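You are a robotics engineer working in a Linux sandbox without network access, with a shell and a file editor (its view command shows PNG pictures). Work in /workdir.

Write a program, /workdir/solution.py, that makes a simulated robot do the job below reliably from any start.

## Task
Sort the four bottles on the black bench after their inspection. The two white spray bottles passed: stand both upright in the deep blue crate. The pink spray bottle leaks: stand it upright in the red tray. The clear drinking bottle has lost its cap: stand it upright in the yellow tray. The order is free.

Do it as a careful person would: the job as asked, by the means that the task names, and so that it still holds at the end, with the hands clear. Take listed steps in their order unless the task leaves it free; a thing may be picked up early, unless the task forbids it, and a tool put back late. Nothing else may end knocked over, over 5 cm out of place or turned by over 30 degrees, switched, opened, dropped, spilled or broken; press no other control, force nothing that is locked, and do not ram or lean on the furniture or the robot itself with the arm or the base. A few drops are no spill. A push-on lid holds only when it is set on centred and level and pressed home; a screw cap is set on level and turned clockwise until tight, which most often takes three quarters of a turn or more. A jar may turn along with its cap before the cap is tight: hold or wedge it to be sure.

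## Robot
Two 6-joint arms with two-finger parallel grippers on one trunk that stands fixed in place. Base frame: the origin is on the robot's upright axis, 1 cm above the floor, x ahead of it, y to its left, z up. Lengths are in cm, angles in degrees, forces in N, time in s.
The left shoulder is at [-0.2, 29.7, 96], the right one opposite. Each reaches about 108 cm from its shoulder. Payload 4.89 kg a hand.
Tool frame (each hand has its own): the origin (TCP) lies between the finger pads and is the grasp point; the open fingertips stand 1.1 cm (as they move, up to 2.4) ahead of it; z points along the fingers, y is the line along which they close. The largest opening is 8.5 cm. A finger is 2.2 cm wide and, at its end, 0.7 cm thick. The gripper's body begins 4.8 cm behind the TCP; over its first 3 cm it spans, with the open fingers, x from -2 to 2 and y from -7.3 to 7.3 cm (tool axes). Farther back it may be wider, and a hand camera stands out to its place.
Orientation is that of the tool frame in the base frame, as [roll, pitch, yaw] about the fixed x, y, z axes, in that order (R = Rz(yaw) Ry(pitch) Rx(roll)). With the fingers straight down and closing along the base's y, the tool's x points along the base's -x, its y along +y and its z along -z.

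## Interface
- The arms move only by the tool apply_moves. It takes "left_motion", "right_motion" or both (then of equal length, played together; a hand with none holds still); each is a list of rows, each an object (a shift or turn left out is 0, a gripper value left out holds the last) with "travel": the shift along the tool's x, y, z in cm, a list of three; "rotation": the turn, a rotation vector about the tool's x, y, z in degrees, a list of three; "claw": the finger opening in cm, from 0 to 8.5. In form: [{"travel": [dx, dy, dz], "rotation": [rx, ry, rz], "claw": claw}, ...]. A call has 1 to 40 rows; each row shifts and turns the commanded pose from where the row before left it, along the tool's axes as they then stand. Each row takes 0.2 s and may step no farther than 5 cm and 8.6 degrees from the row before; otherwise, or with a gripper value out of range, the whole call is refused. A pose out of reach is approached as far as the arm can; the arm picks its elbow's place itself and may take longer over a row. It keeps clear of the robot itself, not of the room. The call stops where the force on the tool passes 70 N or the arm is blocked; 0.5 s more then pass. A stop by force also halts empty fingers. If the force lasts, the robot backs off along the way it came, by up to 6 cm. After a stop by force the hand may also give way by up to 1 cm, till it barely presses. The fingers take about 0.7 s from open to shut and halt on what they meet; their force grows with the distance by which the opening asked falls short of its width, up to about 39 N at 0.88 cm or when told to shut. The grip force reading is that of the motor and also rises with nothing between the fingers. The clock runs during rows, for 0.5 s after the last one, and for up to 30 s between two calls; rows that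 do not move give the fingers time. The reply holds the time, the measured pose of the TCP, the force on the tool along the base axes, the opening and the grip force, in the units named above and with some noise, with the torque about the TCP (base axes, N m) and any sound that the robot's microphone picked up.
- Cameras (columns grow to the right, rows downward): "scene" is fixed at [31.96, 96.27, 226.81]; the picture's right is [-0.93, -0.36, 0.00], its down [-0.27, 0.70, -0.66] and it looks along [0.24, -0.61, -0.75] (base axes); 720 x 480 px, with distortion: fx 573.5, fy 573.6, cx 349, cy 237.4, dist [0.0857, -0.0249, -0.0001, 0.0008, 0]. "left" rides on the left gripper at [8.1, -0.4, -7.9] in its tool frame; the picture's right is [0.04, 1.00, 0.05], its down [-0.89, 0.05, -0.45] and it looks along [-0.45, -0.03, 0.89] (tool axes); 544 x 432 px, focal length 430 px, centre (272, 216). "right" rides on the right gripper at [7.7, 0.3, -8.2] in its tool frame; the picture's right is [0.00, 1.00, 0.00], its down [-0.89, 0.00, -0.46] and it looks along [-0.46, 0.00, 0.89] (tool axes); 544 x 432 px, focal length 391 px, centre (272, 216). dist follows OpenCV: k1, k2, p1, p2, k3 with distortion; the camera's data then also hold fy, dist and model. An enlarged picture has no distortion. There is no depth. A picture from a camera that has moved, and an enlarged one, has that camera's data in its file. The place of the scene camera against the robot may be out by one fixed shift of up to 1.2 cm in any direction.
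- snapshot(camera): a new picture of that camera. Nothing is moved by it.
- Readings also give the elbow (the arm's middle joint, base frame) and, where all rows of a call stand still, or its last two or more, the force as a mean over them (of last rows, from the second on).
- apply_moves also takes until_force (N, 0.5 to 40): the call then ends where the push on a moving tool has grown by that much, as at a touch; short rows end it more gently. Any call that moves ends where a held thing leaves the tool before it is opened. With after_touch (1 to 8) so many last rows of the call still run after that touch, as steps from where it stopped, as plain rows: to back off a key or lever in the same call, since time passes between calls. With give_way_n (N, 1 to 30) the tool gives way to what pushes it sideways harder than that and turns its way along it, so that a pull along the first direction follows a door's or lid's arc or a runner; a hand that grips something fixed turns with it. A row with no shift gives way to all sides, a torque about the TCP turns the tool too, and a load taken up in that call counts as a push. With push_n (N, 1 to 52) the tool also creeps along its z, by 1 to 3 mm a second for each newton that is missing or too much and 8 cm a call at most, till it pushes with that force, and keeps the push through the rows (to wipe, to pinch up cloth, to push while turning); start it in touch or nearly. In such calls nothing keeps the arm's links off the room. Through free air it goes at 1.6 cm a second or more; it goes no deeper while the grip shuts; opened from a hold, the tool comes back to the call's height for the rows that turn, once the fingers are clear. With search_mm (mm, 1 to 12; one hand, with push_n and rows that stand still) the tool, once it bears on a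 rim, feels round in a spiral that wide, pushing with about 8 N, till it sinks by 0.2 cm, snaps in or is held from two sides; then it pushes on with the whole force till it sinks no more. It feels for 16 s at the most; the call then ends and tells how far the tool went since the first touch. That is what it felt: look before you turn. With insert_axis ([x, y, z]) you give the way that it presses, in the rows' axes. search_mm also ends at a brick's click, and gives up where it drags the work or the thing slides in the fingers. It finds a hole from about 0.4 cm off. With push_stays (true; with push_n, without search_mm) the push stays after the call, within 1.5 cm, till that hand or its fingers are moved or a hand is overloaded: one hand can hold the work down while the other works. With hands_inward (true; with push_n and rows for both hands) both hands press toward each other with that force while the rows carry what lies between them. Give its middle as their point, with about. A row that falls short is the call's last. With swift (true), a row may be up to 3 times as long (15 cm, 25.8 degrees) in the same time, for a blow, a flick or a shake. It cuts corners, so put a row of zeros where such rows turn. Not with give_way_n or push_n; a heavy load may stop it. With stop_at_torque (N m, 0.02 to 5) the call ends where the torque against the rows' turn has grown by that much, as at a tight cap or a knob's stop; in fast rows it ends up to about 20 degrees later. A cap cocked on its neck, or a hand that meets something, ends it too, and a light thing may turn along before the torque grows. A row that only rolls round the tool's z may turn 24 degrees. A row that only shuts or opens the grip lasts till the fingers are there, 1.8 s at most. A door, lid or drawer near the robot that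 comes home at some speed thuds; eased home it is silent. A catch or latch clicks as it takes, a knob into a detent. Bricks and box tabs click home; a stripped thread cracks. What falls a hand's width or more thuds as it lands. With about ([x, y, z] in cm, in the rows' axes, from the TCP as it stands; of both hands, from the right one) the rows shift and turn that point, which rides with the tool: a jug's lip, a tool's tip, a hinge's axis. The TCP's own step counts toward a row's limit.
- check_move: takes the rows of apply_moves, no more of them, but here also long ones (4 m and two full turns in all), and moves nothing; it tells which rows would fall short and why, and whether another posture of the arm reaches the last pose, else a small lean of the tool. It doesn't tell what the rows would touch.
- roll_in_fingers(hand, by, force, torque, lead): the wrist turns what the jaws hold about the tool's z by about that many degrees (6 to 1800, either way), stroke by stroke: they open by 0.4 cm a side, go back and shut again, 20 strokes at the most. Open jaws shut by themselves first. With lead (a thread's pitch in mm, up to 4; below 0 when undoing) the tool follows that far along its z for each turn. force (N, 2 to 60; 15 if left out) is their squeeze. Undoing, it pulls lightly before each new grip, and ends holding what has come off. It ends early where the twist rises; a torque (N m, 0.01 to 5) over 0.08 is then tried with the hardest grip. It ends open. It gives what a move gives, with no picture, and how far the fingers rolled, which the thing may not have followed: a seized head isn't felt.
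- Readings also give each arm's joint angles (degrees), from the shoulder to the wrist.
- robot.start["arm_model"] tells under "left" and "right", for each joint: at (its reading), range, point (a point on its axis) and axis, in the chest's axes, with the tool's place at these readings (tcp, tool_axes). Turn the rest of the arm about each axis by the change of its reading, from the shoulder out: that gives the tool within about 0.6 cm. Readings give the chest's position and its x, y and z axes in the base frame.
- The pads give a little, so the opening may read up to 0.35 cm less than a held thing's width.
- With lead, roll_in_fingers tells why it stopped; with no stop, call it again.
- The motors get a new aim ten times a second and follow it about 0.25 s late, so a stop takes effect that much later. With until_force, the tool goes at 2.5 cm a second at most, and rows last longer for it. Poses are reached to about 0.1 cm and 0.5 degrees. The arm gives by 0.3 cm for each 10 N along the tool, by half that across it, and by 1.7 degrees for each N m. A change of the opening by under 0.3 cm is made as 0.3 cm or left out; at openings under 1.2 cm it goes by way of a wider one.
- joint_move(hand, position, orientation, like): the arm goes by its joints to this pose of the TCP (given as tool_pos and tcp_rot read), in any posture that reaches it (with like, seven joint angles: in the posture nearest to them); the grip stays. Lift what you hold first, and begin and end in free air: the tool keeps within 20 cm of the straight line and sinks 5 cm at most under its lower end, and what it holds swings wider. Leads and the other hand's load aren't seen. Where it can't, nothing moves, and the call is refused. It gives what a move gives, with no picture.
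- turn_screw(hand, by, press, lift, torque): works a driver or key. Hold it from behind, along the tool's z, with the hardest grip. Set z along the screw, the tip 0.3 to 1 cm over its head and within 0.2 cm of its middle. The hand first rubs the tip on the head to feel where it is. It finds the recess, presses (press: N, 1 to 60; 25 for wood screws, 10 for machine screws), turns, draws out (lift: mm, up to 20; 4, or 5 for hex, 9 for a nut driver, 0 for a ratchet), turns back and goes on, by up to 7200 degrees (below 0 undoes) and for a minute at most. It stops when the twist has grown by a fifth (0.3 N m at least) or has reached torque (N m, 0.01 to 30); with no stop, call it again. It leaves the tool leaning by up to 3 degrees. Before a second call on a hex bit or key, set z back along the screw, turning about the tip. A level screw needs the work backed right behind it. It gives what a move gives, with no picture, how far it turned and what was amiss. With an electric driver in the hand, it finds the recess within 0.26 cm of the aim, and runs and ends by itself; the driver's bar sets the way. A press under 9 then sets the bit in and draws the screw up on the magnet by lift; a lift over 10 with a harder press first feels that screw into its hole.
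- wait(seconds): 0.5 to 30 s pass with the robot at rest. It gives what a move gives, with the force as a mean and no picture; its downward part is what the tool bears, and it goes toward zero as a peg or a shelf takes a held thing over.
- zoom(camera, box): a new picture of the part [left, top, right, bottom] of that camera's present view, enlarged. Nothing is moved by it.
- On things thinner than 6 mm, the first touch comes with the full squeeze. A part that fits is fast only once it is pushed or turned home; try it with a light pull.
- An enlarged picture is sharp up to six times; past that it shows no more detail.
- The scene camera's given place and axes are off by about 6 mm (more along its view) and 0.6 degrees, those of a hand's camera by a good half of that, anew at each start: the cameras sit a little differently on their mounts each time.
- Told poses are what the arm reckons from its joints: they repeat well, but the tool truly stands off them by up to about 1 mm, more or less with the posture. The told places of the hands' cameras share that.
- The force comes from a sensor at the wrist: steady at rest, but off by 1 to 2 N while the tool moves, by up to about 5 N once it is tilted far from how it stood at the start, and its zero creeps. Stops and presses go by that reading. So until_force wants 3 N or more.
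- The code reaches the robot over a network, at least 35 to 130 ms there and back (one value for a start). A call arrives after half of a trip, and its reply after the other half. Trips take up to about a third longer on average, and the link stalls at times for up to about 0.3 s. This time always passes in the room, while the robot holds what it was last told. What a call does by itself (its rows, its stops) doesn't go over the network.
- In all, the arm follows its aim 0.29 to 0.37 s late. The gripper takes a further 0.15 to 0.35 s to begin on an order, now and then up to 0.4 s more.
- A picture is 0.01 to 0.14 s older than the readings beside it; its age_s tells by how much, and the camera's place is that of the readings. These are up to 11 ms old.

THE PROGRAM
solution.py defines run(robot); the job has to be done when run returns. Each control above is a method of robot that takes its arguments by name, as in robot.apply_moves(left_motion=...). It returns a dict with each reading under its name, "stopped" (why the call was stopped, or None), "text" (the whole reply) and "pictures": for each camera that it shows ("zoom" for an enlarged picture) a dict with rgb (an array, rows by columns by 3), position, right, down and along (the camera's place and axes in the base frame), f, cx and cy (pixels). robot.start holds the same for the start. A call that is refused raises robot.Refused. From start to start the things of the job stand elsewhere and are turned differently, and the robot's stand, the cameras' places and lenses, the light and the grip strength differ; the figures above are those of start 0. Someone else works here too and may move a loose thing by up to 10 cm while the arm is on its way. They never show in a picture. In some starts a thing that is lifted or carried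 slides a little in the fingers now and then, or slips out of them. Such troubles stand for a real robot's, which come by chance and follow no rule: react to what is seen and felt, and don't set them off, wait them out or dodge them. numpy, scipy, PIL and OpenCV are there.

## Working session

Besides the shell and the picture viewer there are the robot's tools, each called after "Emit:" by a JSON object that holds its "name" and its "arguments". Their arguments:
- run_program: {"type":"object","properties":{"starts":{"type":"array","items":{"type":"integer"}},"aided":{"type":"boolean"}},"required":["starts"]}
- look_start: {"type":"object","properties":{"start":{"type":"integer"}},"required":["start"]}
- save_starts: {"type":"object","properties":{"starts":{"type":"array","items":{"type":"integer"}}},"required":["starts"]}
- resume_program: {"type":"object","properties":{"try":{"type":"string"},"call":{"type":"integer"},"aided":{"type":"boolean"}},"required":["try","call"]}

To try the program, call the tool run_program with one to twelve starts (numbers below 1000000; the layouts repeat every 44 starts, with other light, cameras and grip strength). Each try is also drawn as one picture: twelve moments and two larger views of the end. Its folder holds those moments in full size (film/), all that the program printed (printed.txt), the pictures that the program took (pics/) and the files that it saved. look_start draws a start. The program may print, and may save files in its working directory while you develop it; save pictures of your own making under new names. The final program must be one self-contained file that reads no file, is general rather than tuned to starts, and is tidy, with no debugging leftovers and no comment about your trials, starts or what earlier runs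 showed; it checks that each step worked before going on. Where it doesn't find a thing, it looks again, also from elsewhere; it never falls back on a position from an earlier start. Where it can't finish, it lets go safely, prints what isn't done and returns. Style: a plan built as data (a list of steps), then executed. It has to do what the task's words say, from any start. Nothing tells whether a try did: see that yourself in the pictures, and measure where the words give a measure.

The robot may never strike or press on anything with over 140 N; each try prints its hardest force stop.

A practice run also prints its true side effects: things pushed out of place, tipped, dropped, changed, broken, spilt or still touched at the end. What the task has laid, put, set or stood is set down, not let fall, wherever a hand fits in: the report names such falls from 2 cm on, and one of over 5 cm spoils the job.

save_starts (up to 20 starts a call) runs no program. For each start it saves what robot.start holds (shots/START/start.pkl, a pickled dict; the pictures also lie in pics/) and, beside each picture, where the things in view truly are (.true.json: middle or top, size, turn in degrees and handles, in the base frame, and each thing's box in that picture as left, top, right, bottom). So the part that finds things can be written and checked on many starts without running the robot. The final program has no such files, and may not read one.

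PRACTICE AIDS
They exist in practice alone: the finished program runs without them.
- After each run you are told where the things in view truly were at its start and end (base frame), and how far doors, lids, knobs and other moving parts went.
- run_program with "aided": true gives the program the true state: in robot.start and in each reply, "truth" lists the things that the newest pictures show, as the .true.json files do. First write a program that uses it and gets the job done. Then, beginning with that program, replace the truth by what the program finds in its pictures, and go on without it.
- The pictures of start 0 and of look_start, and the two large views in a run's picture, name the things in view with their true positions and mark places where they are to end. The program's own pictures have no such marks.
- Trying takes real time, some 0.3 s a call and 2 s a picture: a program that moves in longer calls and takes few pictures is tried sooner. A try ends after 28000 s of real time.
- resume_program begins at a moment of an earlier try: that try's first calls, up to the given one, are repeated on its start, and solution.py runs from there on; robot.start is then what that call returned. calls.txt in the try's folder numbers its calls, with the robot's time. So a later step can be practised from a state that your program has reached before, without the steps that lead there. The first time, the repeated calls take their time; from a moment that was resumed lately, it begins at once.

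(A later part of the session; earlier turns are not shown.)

```bash
cd /workdir && cat dev/p3_plan.py
```

```text
# ---------------------------------------------------------------- planning

AZIMUTHS = np.arange(-180.0, 180.0, 15.0)
PAD_AHEAD = 0.7       # the middle of the shut pads lies this far ahead of the TCP
STAND_OFF = 10.0      # the hand comes in, and leaves, straight over this distance
SAG = 3.0             # a bottle that has slid in the fingers hangs lower by up to this much
LIFT = 7.0
LEAST_ROOM = 0.3
STOP_RISK = 0.7       # a move to the bare bench risks less than one over a rim


@dataclass(frozen=True)
class Grip:
    """A way to hold a bottle: how high, how far turned from the nozzle's line, and how steeply."""
    height: float
    turn: float
    tilt: float
    opening: float
    risk: float

    def pose(self, feet, azimuths):
        """The tool's poses on bottles that stand at these feet."""
        azimuths = np.asarray(azimuths, float)[..., None]
        poses = np.zeros(np.broadcast_shapes(np.shape(feet)[:-1], azimuths.shape[:-1]) + (5,))
        poses[..., :3], poses[..., 3:4], poses[..., 4] = feet + UP * self.height, azimuths, self.tilt
        return backed(poses, PAD_AHEAD)

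    def azimuths(self, bottle):
        return AZIMUTHS if bottle.name == CLEAR else bottle.yaw + self.turn + np.array([0.0, 180.0])

    def laden(self, name):
        """Spheres in the tool frame that cover the hand and the bottle, either way round."""
        one, other = (bottle_spheres(Thing(name, np.zeros(3), upright(self.turn + half))) for half in (0.0, 180.0))
        sagged = one[one[:, 2] < 3] - (0, 0, SAG, 0)
        cover = np.unique(np.vstack([one, other, sagged]).round(3), axis=0)
        return np.vstack([hand_spheres(3.0), in_tool(cover, self.pose(np.zeros(3), 0.0))])


# A spray bottle is safest held by its neck from the side, with its head resting above the fingers.
# Where that is out of reach it is held by the flat sides of its head.
SPRAY_GRIPS = ([Grip(height, 90.0, tilt, 4.7, risk) for height, tilt, risk in
                ((19.1, 22.0, 0.5), (19.1, 30.0, 0.1), (19.5, 38.0, 0.0), (19.5, 46.0, 0.1))]
               + [Grip(25.0, 0.0, tilt, 7.0, 3.0) for tilt in (28.0, 42.0, 58.0, 78.0)])
NECK_GRIPS = [Grip(19.8, 0.0, tilt, 7.0, risk) for tilt, risk in
              ((20.0, 3.6), (28.0, 3.3), (36.0, 3.1), (45.0, 3.0), (55.0, 3.0), (67.0, 3.2), (82.0, 3.4))]


def grips_for(name):
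    return NECK_GRIPS if name == CLEAR else SPRAY_GRIPS


@dataclass
class Move:
    """One bottle taken by one hand to a spot in a container or on the bare bench."""
    bottle: str
    hand: str
    grip: Grip
    azimuth: float
    spot: np.ndarray
    end_azimuth: float
    cost: float

    def outcome(self, bottle):
        return replace(bottle, foot=self.spot, axes=upright(bottle.yaw + self.end_azimuth - self.azimuth))


@dataclass
class Planner:
    """Chooses hands, grips, spots and their order for one state of the bench."""
    arms: dict
    rests: dict
    bench: Bench
    things: dict
    failures: list

    def space(self, hand, tool_spheres, without=None, other_pose=None, bench_top=True):
        other = other_hand(hand)
        blocks = FIXED_BLOCKS + self.bench.blocks()[0 if bench_top else 1:] + blocks_without(self.things, without)
        other_pose = self.rests[other] if other_pose is None else other_pose
        return Space(self.arms[hand], blocks, self.arms[other].spheres(other_pose, hand_spheres(8.5)), tool_spheres)

    def rise_at(self, foot):
        """How far a bottle is raised to get clear of this place."""
        container = container_at(self.things, foot)
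        return LIFT + (self.things[container].size[2] if container else 0.0)

    def spots_in(self, container, half=0):
        """Places for a bottle in a container, or in one half of it."""
        thing = self.things[container]
        places = [(0, 0), (-2, 0), (2, 0)]
        if container == CRATE:
            along, across = thing.size[:2] / 2 - 9.0
            places = [(x * along, y * across) for x in (-1, -0.6, 0, 0.6, 1) for y in (-1, 0, 1)
                      if x * half > 0 or not half]
        return np.array([thing.foot + thing.axes @ (x, y, CONTAINER_FLOOR) for x, y in places])

    def bare_spots(self):
        """The places on the bare bench that lie most handy for both arms."""
        spots = [spot for spot in self.bench.bare if not container_at(self.things, spot, -6.0)]
        spots.sort(key=lambda spot: sum((norm(spot - arm.base) - 65.0) ** 2 for arm in self.arms.values()))
        return np.array(spots[:45]).reshape(-1, 3)

    def strain_at(self, hand, name, grip, feet, azimuths):
        """How awkward it is to take or leave the bottle, by foot and azimuth; infinite if impossible."""
        if not len(feet):
            return np.zeros((0, len(azimuths)))
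        arm, rise = self.arms[hand], self.rise_at(feet[0])
        empty = self.space(hand, hand_spheres(grip.opening), name)
        laden = self.space(hand, grip.laden(name), name, bench_top=False)
        poses = arm.facing(grip.pose(feet[:, None], azimuths))
        sideways = np.abs(poses[..., 3] - bearing(poses[..., :3] - arm.base))
        room = np.where(sideways < 130, 9.0, -1.0)
        for space, up, back in ((laden, 0, 0), (laden, rise, 0), (laden, rise / 2, 0),
                                (empty, 0, STAND_OFF), (empty, 0, STAND_OFF / 2), (empty, 0, 0)):
            good = room > LEAST_ROOM
            room[good] = np.minimum(room[good], space.clearance(backed(shifted(poses[good], UP * up), back)))
        return tightness(room) + 0.4 * (sideways / 90.0) ** 2

    def strains(self, name, feet, wanted):
        """The strain at these feet by hand, grip, foot and azimuth, for the wanted pairs of hand and grip."""
        result = np.full(wanted.shape + (len(feet), len(AZIMUTHS)), np.inf)
        for side, style in np.argwhere(wanted):
            result[side, style] = self.strain_at(HANDS[side], name, grips_for(name)[style], feet, AZIMUTHS)
        return result

    def risks(self, name):
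        """What speaks against each hand and grip for this bottle."""
        return np.array([[1.5 + grip.risk + 3.0 * self.failures.count((name, hand, grip)) for grip in grips_for(name)]
                         for hand in HANDS])

    def pickups(self, name):
        """For each hand and grip, the least strain of taking the bottle where it stands, and its azimuth."""
        bottle = self.things[name]
        best = [[min(zip(self.strain_at(hand, name, grip, bottle.foot[None], grip.azimuths(bottle))[0],
                         grip.azimuths(bottle))) for grip in grips_for(name)] for hand in HANDS]
        return np.moveaxis(np.array(best), 2, 0)

    def hover(self, hand, grip, foot, azimuth):
        return self.arms[hand].facing(shifted(grip.pose(foot, azimuth), UP * self.rise_at(foot)))

    def best_move(self, name, pickups, spots, costs, ahead=0.0):
        """The cheapest move to one of the spots that has a free way, or None."""
        strains, azimuths = pickups
        costs = costs + strains[..., None, None]
        for _ in range(4):
            if not np.isfinite(costs + ahead).any():
                break
            side, style, spot, turn = best = np.unravel_index(np.argmin(costs + ahead), costs.shape)
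            hand, grip = HANDS[side], grips_for(name)[style]
            start = self.hover(hand, grip, self.things[name].foot, azimuths[side, style])
            if self.space(hand, grip.laden(name), name).path(start, self.hover(hand, grip, spots[spot], AZIMUTHS[turn])):
                return Move(name, hand, grip, azimuths[side, style], spots[spot], AZIMUTHS[turn], costs[best])
            costs[side, style] = np.inf
        return None

    def put_away(self, move):
        """Where to leave a bottle that is already held: at home if there is room, else on the bare bench."""
        goal = GOALS[move.bottle]
        for spots in ([self.spots_in(goal)] if goal in self.things else []) + [self.bare_spots()]:
            costs = self.strain_at(move.hand, move.bottle, move.grip, spots, AZIMUTHS)
            if np.isfinite(costs).any():
                spot, turn = np.unravel_index(np.argmin(costs), costs.shape)
                return replace(move, spot=spots[spot], end_azimuth=AZIMUTHS[turn])
        return replace(move, spot=self.things[move.bottle].foot, end_azimuth=move.azimuth)

    def after(self, moves):
        things = dict(self.things)
        for move in moves:
            things[move.bottle] = move.outcome(things[move.bottle])
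        return replace(self, things=things)

    def route(self, name, spots):
        """The moves that bring a bottle home: one, or two with a change of hand or grip on the bench."""
        pickups, risks = self.pickups(name), self.risks(name)
        if not np.isfinite(pickups[0]).any():
            return []
        home = self.strains(name, spots, np.isfinite(risks)) + risks[..., None, None]
        direct = self.best_move(name, pickups, spots, home)
        options = [[direct]] if direct else []
        giving, taking = pickups[0] + STOP_RISK * risks, home.min((2, 3))
        if giving.min() + taking.min() + 0.5 < (direct.cost if direct else np.inf):
            bare = self.bare_spots()
            stops = self.strains(name, bare, best_few(giving) | best_few(taking))
            first = self.best_move(name, pickups, bare, stops + STOP_RISK * risks[..., None, None],
                                   self.onward(name, stops + taking[..., None, None]))
            if first:
                then = self.after([first])
                options.append([first, then.best_move(name, then.pickups(name), spots, home)])
        return min(filter(all, options), key=total_cost, default=[])

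    @staticmethod
    def onward(name, costs):
        """From the costs of taking a bottle on from a stop: the least that follows each way of leaving it there."""
        if name == CLEAR:
            return costs.min((0, 1, 3), keepdims=True)
        turns = [int(grip.turn / 15.0) for grip in SPRAY_GRIPS]
        by_yaw = np.min([np.roll(cost, -turn - half, -1) for cost, turn in zip(costs.min(0), turns)
                         for half in (0, len(AZIMUTHS) // 2)], 0)
        return np.array([np.roll(by_yaw, turn, -1) for turn in turns])

    def order(self, names):
        """Moves for as many of these bottles as can be reached, in an order that leaves room for all."""
        best, cheapest, searched = [], {}, 0

        def rank(moves):
            return -len({move.bottle for move in moves}), total_cost(moves)

        def good_enough():
            if rank(best)[0] > -len(names):
                return searched > 90
            return searched > 40 or total_cost(best) < sum(cheapest.values()) + 2.0

        def extend(moves, left):
            nonlocal best, searched
            best = min(best, moves, key=rank)
            planner = self.after(moves)
            halves = (-1, 1) if sum(GOALS[name] == CRATE for name in left) > 1 else (0,)
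            routes = [planner.route(name, planner.spots_in(GOALS[name], half)) for name in left
                      for half in (halves if GOALS[name] == CRATE else (0,))]
            searched += len(routes)
            routes = sorted(filter(None, routes), key=total_cost)
            for route in routes:
                cheapest[route[0].bottle] = min(total_cost(route), cheapest.get(route[0].bottle, 6.0))
            for route in routes:
                if not good_enough():
                    extend(moves + route, [name for name in left if name != route[0].bottle])

        extend([], names)
        return best


def best_few(costs):
    """Marks the three cheapest grips of each hand."""
    return np.isfinite(costs) & (costs <= np.sort(costs)[:, 2:3])


def tightness(room):
    return np.where(room > LEAST_ROOM, 6.0 * np.clip(1.0 - room / 3.5, 0, 1) ** 2 + 0.3 * (1.0 - room / 9.0), np.inf)


def total_cost(moves):
    return sum(move.cost for move in moves)
```

```bash
cd /workdir && cat dev/p4_job.py; cat dev/hook.py dev/build.sh dev/vlib.py
```

```text
# ---------------------------------------------------------------- the plan as steps

# Poses for the survey: angle outward and distance from the arm's base, height, tilt and turn.
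SWEEPS = {"left": [(50, 32, 52, 88, 0), (45, 54, 47, 74, -15), (10, 52, 44, 86, -75), (12, 54, 47, 74, 0),
                   (15, 32, 52, 88, 0), (-18, 32, 52, 88, 0), (-15, 54, 47, 74, 0), (-35, 52, 44, 86, 75),
                   (-42, 54, 47, 74, 10), (-45, 32, 52, 88, 0)],
          "right": [(35, 32, 52, 88, 0), (15, 54, 47, 74, 0), (5, 52, 44, 86, -75), (2, 32, 52, 88, 0),
                    (-28, 32, 52, 88, 0), (-15, 54, 47, 74, 0), (-35, 52, 44, 86, 75), (-42, 54, 47, 74, 10),
                    (-62, 54, 47, 74, 0), (-58, 32, 52, 88, 0)]}
REST = (25, 32, 50, 88)
MAX_ROUNDS = 24
MAX_SURVEYS = 4


def survey_steps(arms, offset):
    steps = [("withdraw", hand) for hand in HANDS]
    for hand in HANDS:
        steps.append(("rest", other_hand(hand)))
        steps += [("view_from", hand, arms[hand].around(outward + offset, *rest)) for outward, *rest in SWEEPS[hand]]
        steps.append(("view_scene",))
    return steps + [("survey",)]


def search_steps(name, viewpoints):
    steps = [("withdraw", hand) for hand in HANDS]
    for hand, pose in viewpoints:
        steps += [("rest", other_hand(hand)), ("view_from", hand, pose)]
    return steps + [("view_scene",), ("search", name)]


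def taking_steps(move):
    return [("rest", other_hand(move.hand)), ("approach", move), ("grip", move), ("lift", move)]


def leaving_steps(move):
    return [("carry", move), ("set_down", move), ("release", move), ("confirm", move)]


def closing_steps():
    return [("rest", hand) for hand in HANDS] + [("inspect",)]


# ---------------------------------------------------------------- execution

class Job:
    """Builds the plan from what is known and carries out its steps."""

    def __init__(self, robot):
        self.robot, self.readings = robot, robot.start
        self.arms = {hand: Arm(hand, robot.start) for hand in HANDS}
        self.rests = {hand: self.arms[hand].around(*REST) for hand in HANDS}
        self.scene = Scene(np.array(robot.start["chest position"]))
        self.views = []       # pictures gathered for the next survey or search
        self.surveys = 0
        self.searched = set()
        self.failures = []
        self.held = None      # the move whose bottle is in a hand
        self.inspected = False

    def planner(self):
        return Planner(self.arms, self.rests, self.scene.bench, self.scene.things, self.failures)

    def plan(self):
        """The steps that are left to do, as far as they can be told now."""
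        if self.held:
            return leaving_steps(self.planner().put_away(self.held))
        for name, last in self.scene.strayed.items():
            if name not in self.searched:
                return search_steps(name, self.viewpoints(last.foot))
        if self.scene.missing() and self.surveys < MAX_SURVEYS:
            return survey_steps(self.arms, (0, -9, 7, -4)[self.surveys])
        left = [name for name, goal in GOALS.items()
                if name in self.scene.things and goal in self.scene.things and not self.scene.is_sorted(name)]
        moves = self.planner().order(left)
        steps = [step for move in moves for step in taking_steps(move) + leaving_steps(move)]
        return steps + closing_steps() if steps or not self.inspected else []

    def execute(self, steps):
        self.views, self.inspected = [], False
        for action, *arguments in steps:
            try:
                getattr(self, action)(*arguments)
            except (Setback, self.robot.Refused) as trouble:
                print(f"{action}: {trouble}; planning anew")
                self.failures += [(move.bottle, move.hand, move.grip) for move in arguments if isinstance(move, Move)]
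                return

    # Moving and looking

    def frame(self, hand):
        return Rotation.from_euler("xyz", self.readings[f"{hand}_tcp_rot"], degrees=True).as_matrix()

    def pose(self, hand):
        frame = self.frame(hand)
        azimuth = bearing(frame[:, 1]) - 90.0
        tilt = np.degrees(np.arctan2(-frame[2, 2], frame[:, 2] @ heading(azimuth)))
        return self.arms[hand].facing([*self.readings[f"{hand}_tool_pos"], azimuth, tilt])

    def gap(self, hand):
        return self.readings[f"{hand}_finger_gap"]

    def load(self, hand):
        return -self.readings[f"{hand}_wrist_force"][2]

    def send(self, hand, rows, **options):
        self.readings = self.robot.apply_moves(**{f"{hand}_motion": rows}, **options)
        if self.held and self.gap(self.held.hand) < 1.5:
            self.after_slip()
        return self.readings["stopped"]

    def open_to(self, hand, gap):
        for _ in range(3):
            if abs(self.gap(hand) - gap) < 0.3:
                return
            self.send(hand, [{"claw": gap}, {}])
        raise Setback("the fingers do not open")

    def drive(self, hand, waypoints, stride, until_force=None):
        """Moves through the waypoints; true if it ended at a touch that was asked for."""
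        rows = motion_rows(self.pose(hand)[:3], self.frame(hand), [self.pose(hand), *waypoints], stride) + [{}]
        for first in range(0, len(rows), 40):
            stopped = self.send(hand, rows[first:first + 40], **({"until_force": until_force} if until_force else {}))
            if stopped and until_force:
                return True
            if stopped:
                raise Setback(stopped)
        if norm((self.pose(hand) - waypoints[-1])[:3]) > 1.5:
            raise Setback("the arm fell short")
        return False

    def space(self, hand):
        """What this hand has to keep clear of as things stand, with a wide berth round strayed ones."""
        held = self.held if self.held and self.held.hand == hand else None
        spheres = held.grip.laden(held.bottle) if held else hand_spheres(self.gap(hand))
        space = self.planner().space(hand, spheres, held and held.bottle, self.pose(other_hand(hand)))
        space.blocks += [block(last.foot, last.yaw, (*(last.size[:2] / 2 + 10), last.size[2]), 2)
                         for last in self.scene.strayed.values()]
        return space

    def travel(self, hand, goal):
        if norm(self.pose(hand) - goal) < 0.5:
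            return
        way = self.space(hand).path(self.pose(hand), goal)
        if way is None:
            raise Setback("there is no free way")
        self.drive(hand, way[1:], 3.0 if self.held else 4.5)

    def look(self, camera):
        view = View(camera, self.robot.snapshot(camera=camera)["pictures"][camera], self.scene.corrections[camera])
        for hand in HANDS:
            pose, gap = self.pose(hand), self.gap(hand)
            if hand == camera:
                for side in (-1, 1):
                    view.hide(finger_corners(gap, side) @ self.frame(hand).T + pose[:3])
            else:
                view.hide_spheres(self.arms[hand].spheres(pose, self.space(hand).tool_spheres) + (0, 0, 0, 1.2))
        return view

    def check_things(self, views, but=None):
        """Raises a setback if the views show that something was moved."""
        moved = self.scene.disproved(views, but)
        for name in moved:
            self.scene.lose(name)
            if self.held:
                self.scene.locate_near(name, views)
        if moved:
            raise Setback(f"the {' and the '.join(moved)} did not stay in place")

    def measure(self, name, views):
        """Measures a bottle closely; raises a setback if it is not where it was thought to be."""
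        if not self.scene.refit(name, views):
            self.scene.lose(name)
            raise Setback(f"the {name} is not where it should be")

    def viewpoints(self, foot):
        """Three high poses, well apart, from which a hand's camera looks at this place."""
        options = []
        for hand, arm in self.arms.items():
            poses = np.array([arm.around(outward, radius, height, 0) for outward in range(-70, 61, 10)
                              for radius, height in ((30, 52), (42, 50), (54, 47), (64, 42))])
            sight = foot + 12.0 * UP - poses[:, :3] - 8.0 * UP
            poses[:, 3] = bearing(sight)
            poses[:, 4] = np.degrees(np.arctan2(-sight[:, 2], norm(sight[:, :2]) + 8.0)) + 22.0
            poses = arm.facing(poses)
            free = self.planner().space(hand, hand_spheres(8.5)).clearance(poses) > 2.5
            rays = foot + 8.0 * UP + (poses[:, None, :3] - foot) * np.linspace(0.1, 0.6, 20)[:, None]
            blocked = block_distance(rays, FIXED_BLOCKS + blocks_without(self.scene.things, None)).min(1) < 1.5
            options += [(hand, pose, cost) for pose, cost in zip(poses[free], (norm(sight) + 60.0 * blocked)[free])]
        chosen = []
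        while options and len(chosen) < 3:
            chosen.append(min(options, key=lambda option: option[2])[:2])
            options = [option for option in options if norm((option[1] - chosen[-1][1])[:3]) > 22.0]
        return sorted(chosen, key=lambda option: option[0])

    def grip_pose(self, move):
        """The pose that takes the bottle where it was last measured."""
        bottle = self.scene.things[move.bottle]
        azimuth = min(move.grip.azimuths(bottle), key=lambda option: abs(wrap(option - move.azimuth)))
        return self.arms[move.hand].facing(move.grip.pose(bottle.foot, azimuth))

    def after_slip(self):
        """Notes that the held bottle has gone, lets it settle and takes the hand off it."""
        move, self.held = self.held, None
        below = np.array([*self.pose(move.hand)[:2], self.scene.bench.height])
        self.scene.things[move.bottle].foot = below
        self.scene.lose(move.bottle)
        self.open_to(move.hand, move.grip.opening)
        raise Setback(f"the {move.bottle} slipped out of the fingers")

    # The steps

    def withdraw(self, hand):
        """Brings a hand that is down among the things up above them, as steeply as the arm allows."""
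        pose = self.pose(hand)
        rise = self.scene.bench.height + 38.0 - pose[2]
        space = self.planner().space(hand, hand_spheres(self.gap(hand)), other_pose=self.pose(other_hand(hand)))
        for back in (0.0, 0.3, 0.6, 1.0):
            goal = shifted(pose, rise * (UP - back * heading(bearing(pose[:3] - self.arms[hand].base))))
            if rise > 1.0 and space.clearance(line(pose, goal)).min() >= min(space.clearance(pose) - 0.3, 0.5):
                self.drive(hand, [goal], 3.0)
                return

    def rest(self, hand):
        self.travel(hand, self.rests[hand])

    def view_from(self, hand, pose):
        self.open_to(hand, 8.5)
        if self.space(hand).clearance(pose) > 1.0:
            self.travel(hand, pose)
            self.views.append(self.look(hand))

    def view_scene(self):
        self.views.append(self.look("scene"))

    def survey(self):
        self.surveys += 1
        self.searched.clear()
        self.scene.survey(self.views)

    def search(self, name):
        self.scene.locate_near(name, self.views)
        if name in self.scene.strayed:
            self.searched.add(name)

    def approach(self, move):
        """Goes in front of the bottle and measures it from there, and again from half as far."""
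        self.open_to(move.hand, move.grip.opening)
        self.travel(move.hand, backed(self.grip_pose(move), STAND_OFF))
        views = [self.look(move.hand), self.look("scene")]
        self.measure(move.bottle, views)
        self.check_things(views, move.bottle)
        self.drive(move.hand, [backed(self.grip_pose(move), STAND_OFF / 2)], 2.0)
        views.append(self.look(move.hand))
        self.check_things(views[-1:])
        self.measure(move.bottle, views)

    def grip(self, move):
        hand, pose = move.hand, self.grip_pose(move)
        touched = self.drive(hand, [backed(pose, STAND_OFF / 2 - 0.5), pose], 1.5, until_force=7.0)
        if not touched:
            self.send(hand, [{"claw": 0.0}, {}])
        if touched or not 2.1 < self.gap(hand) < 3.8:
            self.open_to(hand, move.grip.opening)
            self.drive(hand, [backed(pose, STAND_OFF)], 2.0)
            self.scene.lose(move.bottle)
            raise Setback(f"the fingers did not close on the {move.bottle} as they should")
        self.held = replace(move, azimuth=pose[3])

    def lift(self, move):
        empty = self.load(move.hand)
        rise = self.planner().rise_at(self.scene.things[move.bottle].foot)
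        self.drive(move.hand, [shifted(self.pose(move.hand), UP * rise)], 1.0)

    def carry(self, move):
        self.travel(move.hand, self.planner().hover(move.hand, move.grip, move.spot, move.end_azimuth))
        self.check_things([self.look("scene")], move.bottle)

    def set_down(self, move):
        """Lowers the bottle until something takes its weight, which has to be at the height of the spot."""
        hand, hover, weight = move.hand, self.pose(move.hand), self.load(move.hand)
        down = self.arms[hand].facing(move.grip.pose(move.spot, move.end_azimuth))
        for _ in range(3):
            touched = self.drive(hand, [shifted(down, -2.0 * UP)], 1.0, until_force=4.0)
            if not touched or self.load(hand) < weight - 1.2:
                break
        if not touched or self.pose(hand)[2] > down[2] + SAG + 1.2:
            self.drive(hand, [hover], 1.5)
            raise Setback(f"the {move.bottle} did not land at the height of its place")

    def release(self, move):
        hand = move.hand
        self.scene.things[move.bottle] = replace(move, azimuth=self.held.azimuth).outcome(self.scene.things[move.bottle])
        self.held = None
        self.open_to(hand, move.grip.opening)
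        down = self.arms[hand].facing(move.grip.pose(move.spot, move.end_azimuth))
        self.drive(hand, [down, backed(down, STAND_OFF)], 2.0)

    def confirm(self, move):
        self.measure(move.bottle, [self.look(move.hand), self.look("scene")])

    def inspect(self):
        self.check_things([self.look(camera) for camera in (*HANDS, "scene")])
        self.inspected = True


def run(robot):
    job = Job(robot)
    for _ in range(MAX_ROUNDS):
        steps = job.plan()
        if not steps:
            break
        job.execute(steps)
    undone = [name for name in GOALS if not job.scene.is_sorted(name)]
    for name in undone:
        print(f"Not done: the {name} does not stand in the {GOALS[name]}.")
    if not undone:
        print("All four bottles stand where they belong.")


# ---- practice-only recorder
import pickle as _pk, time as _time
_run = run
def _note(*a):
    with open('detail.txt', 'a') as f: print(*a, file=f)
_S = {PINK:'pink',WHITE_ORANGE:'w-or',WHITE_TEAL:'w-tl',CLEAR:'clear',CRATE:'crate',RED_TRAY:'red',YELLOW_TRAY:'yel'}
def run(robot):
    import copy
    log = []; cur = [None]; lines = []
    snap = robot.snapshot
    class R:
        Refused = robot.Refused
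        start = robot.start
        def __getattr__(s, k): return getattr(robot, k)
        def snapshot(s, camera):
            r = snap(camera=camera); j = cur[0]
            p = dict(r['pictures'][camera]); p['rgb'] = cv2.imencode('.png', p['rgb'])[1]
            log.append(dict(cam=camera, tag=cur[1], pic=p, truth=r.get('truth'), held=j.held and (j.held.bottle, j.held.hand, vars(j.held.grip)),
                 r={k: v for k, v in j.readings.items() if k not in ('pictures', 'truth', 'arm_model')},
                 corr=copy.deepcopy(j.scene.corrections), bench=copy.deepcopy(vars(j.scene.bench)), belief={n: copy.deepcopy(vars(t)) for n, t in j.scene.things.items()}))
            return r
    def wrapped(name):
        f = getattr(Job, name)
        def g(j, *a):
            cur[:] = [j, name]; t = _time.process_time()
            try:
                out = f(j, *a)
                if name == 'plan' and globals().get('SURVEY_ONLY') and j.surveys and not j.scene.missing(): j.look('scene'); return []
                return out
            finally:
                m = a[0] if a and isinstance(a[0], Move) else None
                dt = _time.process_time() - t
                if m:
                    p = j.pose(m.hand); x = ''
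                    tr = [t for t in j.readings.get('truth') or [] if t['name'] in ('spray bottle', 'water bottle')]
                    if tr and name != 'confirm':
                        b = min(tr, key=lambda t: norm(np.array(t['centre'][:2]) - p[:2])); c = np.array([*b['centre'][:2], b['foot_top_z'][0] + m.grip.height])
                        if b['name'] == 'spray bottle': c += 0.28 * heading(b['yaw'])
                        x = 'off %s tilt %s h %.1f' % (((c - backed(p, -PAD_AHEAD)[:3]) @ upright(p[3])).round(1), b['tilt'], b['foot_top_z'][0] - j.scene.bench.height)
                    if name == 'approach': _note(_S[m.bottle], m.hand, 'h%.1f turn%d tilt%d' % (m.grip.height, m.grip.turn, m.grip.tilt), 'az %d>%d' % (wrap(m.azimuth), m.end_azimuth), m.spot.round(), 'cost %.1f' % m.cost)
                    _note('  ', name, j.readings['clock'], 'pic', len(log), 'gap', j.gap(m.hand), 'F', j.readings[m.hand + '_wrist_force'], x)
                elif name in ('plan', 'survey', 'search'): _note(name, a, j.readings['clock'], 'cpu %.1f' % dt, 'missing', [_S[n] for n in j.scene.missing()])
        setattr(Job, name, g)
    for n in 'plan survey search view_from view_scene approach grip lift carry set_down release confirm inspect stand_up'.split():
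        if hasattr(Job, n): wrapped(n)
    try: _run(R())
    finally: _pk.dump(dict(log=log, start=dict(robot.start)), open('log.pkl', 'wb'))
#!/bin/bash
cd /workdir; cat dev/{p0_head,p1_motion,p2_vision,p3_plan,p4_job}.py > solution.py
for f in "$@"; do cat dev/$f.py >> solution.py; done
python3 -c "import solution"; wc -l solution.py
import sys,time; sys.path.insert(0,'/workdir/dev')
from util import *
_src=''.join(open('/workdir/dev/%s.py'%_f).read() for _f in ('p0_head','p1_motion','p2_vision','p3_plan','p4_job','truth'))
_src=_src.replace("    return min(0.5 + 0.5 * np.mean(body)","    likeness.last=[(round(float(np.mean(k)),2),len(k)) for k in (body,trim,edges)]\n    return min(0.5 + 0.5 * np.mean(body)")
exec(_src)
np.set_printoptions(precision=2,suppress=True,linewidth=200)
SHORT={PINK:'pink',WHITE_ORANGE:'w-or',WHITE_TEAL:'w-tl',CLEAR:'clear',CRATE:'crate',RED_TRAY:'red',YELLOW_TRAY:'yel'}
class Fake:
    Refused=KeyboardInterrupt
    def __init__(s,L): s.start=L['start']
    def snapshot(s,camera): return {'pictures':{camera:s.e['pic']}}
def jobat(L,e):
    j=Job(Fake(L)); j.robot.e=e; j.readings=e['r']; j.scene.corrections={k:v.copy() for k,v in e['corr'].items()}
    j.scene.bench=Bench(**e['bench']); j.scene.things={n:Thing(**t) for n,t in e['belief'].items()}
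    if e['held']:
        g=e['held'][2]; j.held=Move(e['held'][0],e['held'][1],min(grips_for(e['held'][0]),key=lambda k:abs(k.height-g['height'])+abs(k.tilt-g['tilt'])+abs(k.turn-g['turn'])),0,None,0,0)
    return j
def mkview(L,e,corr=None):
    j=jobat(L,e)
    if corr: j.scene.corrections=corr
    v=j.look(e['cam']); v.rgb=e['pic']['rgb']
    if 'dist' in e['pic']: v.rgb=cv2.undistort(v.rgb,np.vstack([np.column_stack([np.diag(v.focal), v.centre]), UP]),e['pic']['dist'])
    return v
PAL=np.array([(60,0,60),(30,30,30),(128,128,128),(255,255,255),(0,140,0),(255,150,200),(255,0,0),(255,128,0),(255,255,0),(0,200,200),(0,0,255),(150,100,50)],np.uint8)[:,::-1]
def draw(v,things,reach=1.0,s=1,lab=False,only=None,text=''):
    im=cv2.resize(np.ascontiguousarray(PAL[v.labels] if lab else v.rgb[:,:,::-1]),None,fx=s,fy=s,interpolation=cv2.INTER_NEAREST if lab else cv2.INTER_CUBIC)
    for n,t in things.items():
        if not in_sight(t,v) or only not in(None,n): continue
        P,N,d,w=find_edges(t,v,blocks_without(things,n),reach)[:4]
        for p,q,ww in zip(v.project(P),v.project(P+N*d[:,None]),w):
            cv2.circle(im,tuple(((p+.5)*s).astype(int).tolist()),1,(255,0,255) if ww>0.3 else (0,0,255),-1)
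            if ww>0.3: cv2.line(im,tuple(((p+.5)*s).astype(int).tolist()),tuple(((q+.5)*s).astype(int).tolist()),(255,255,0),1)
    cv2.putText(im,text,(5,18),0,.55,(255,255,0),2)
    return im
```

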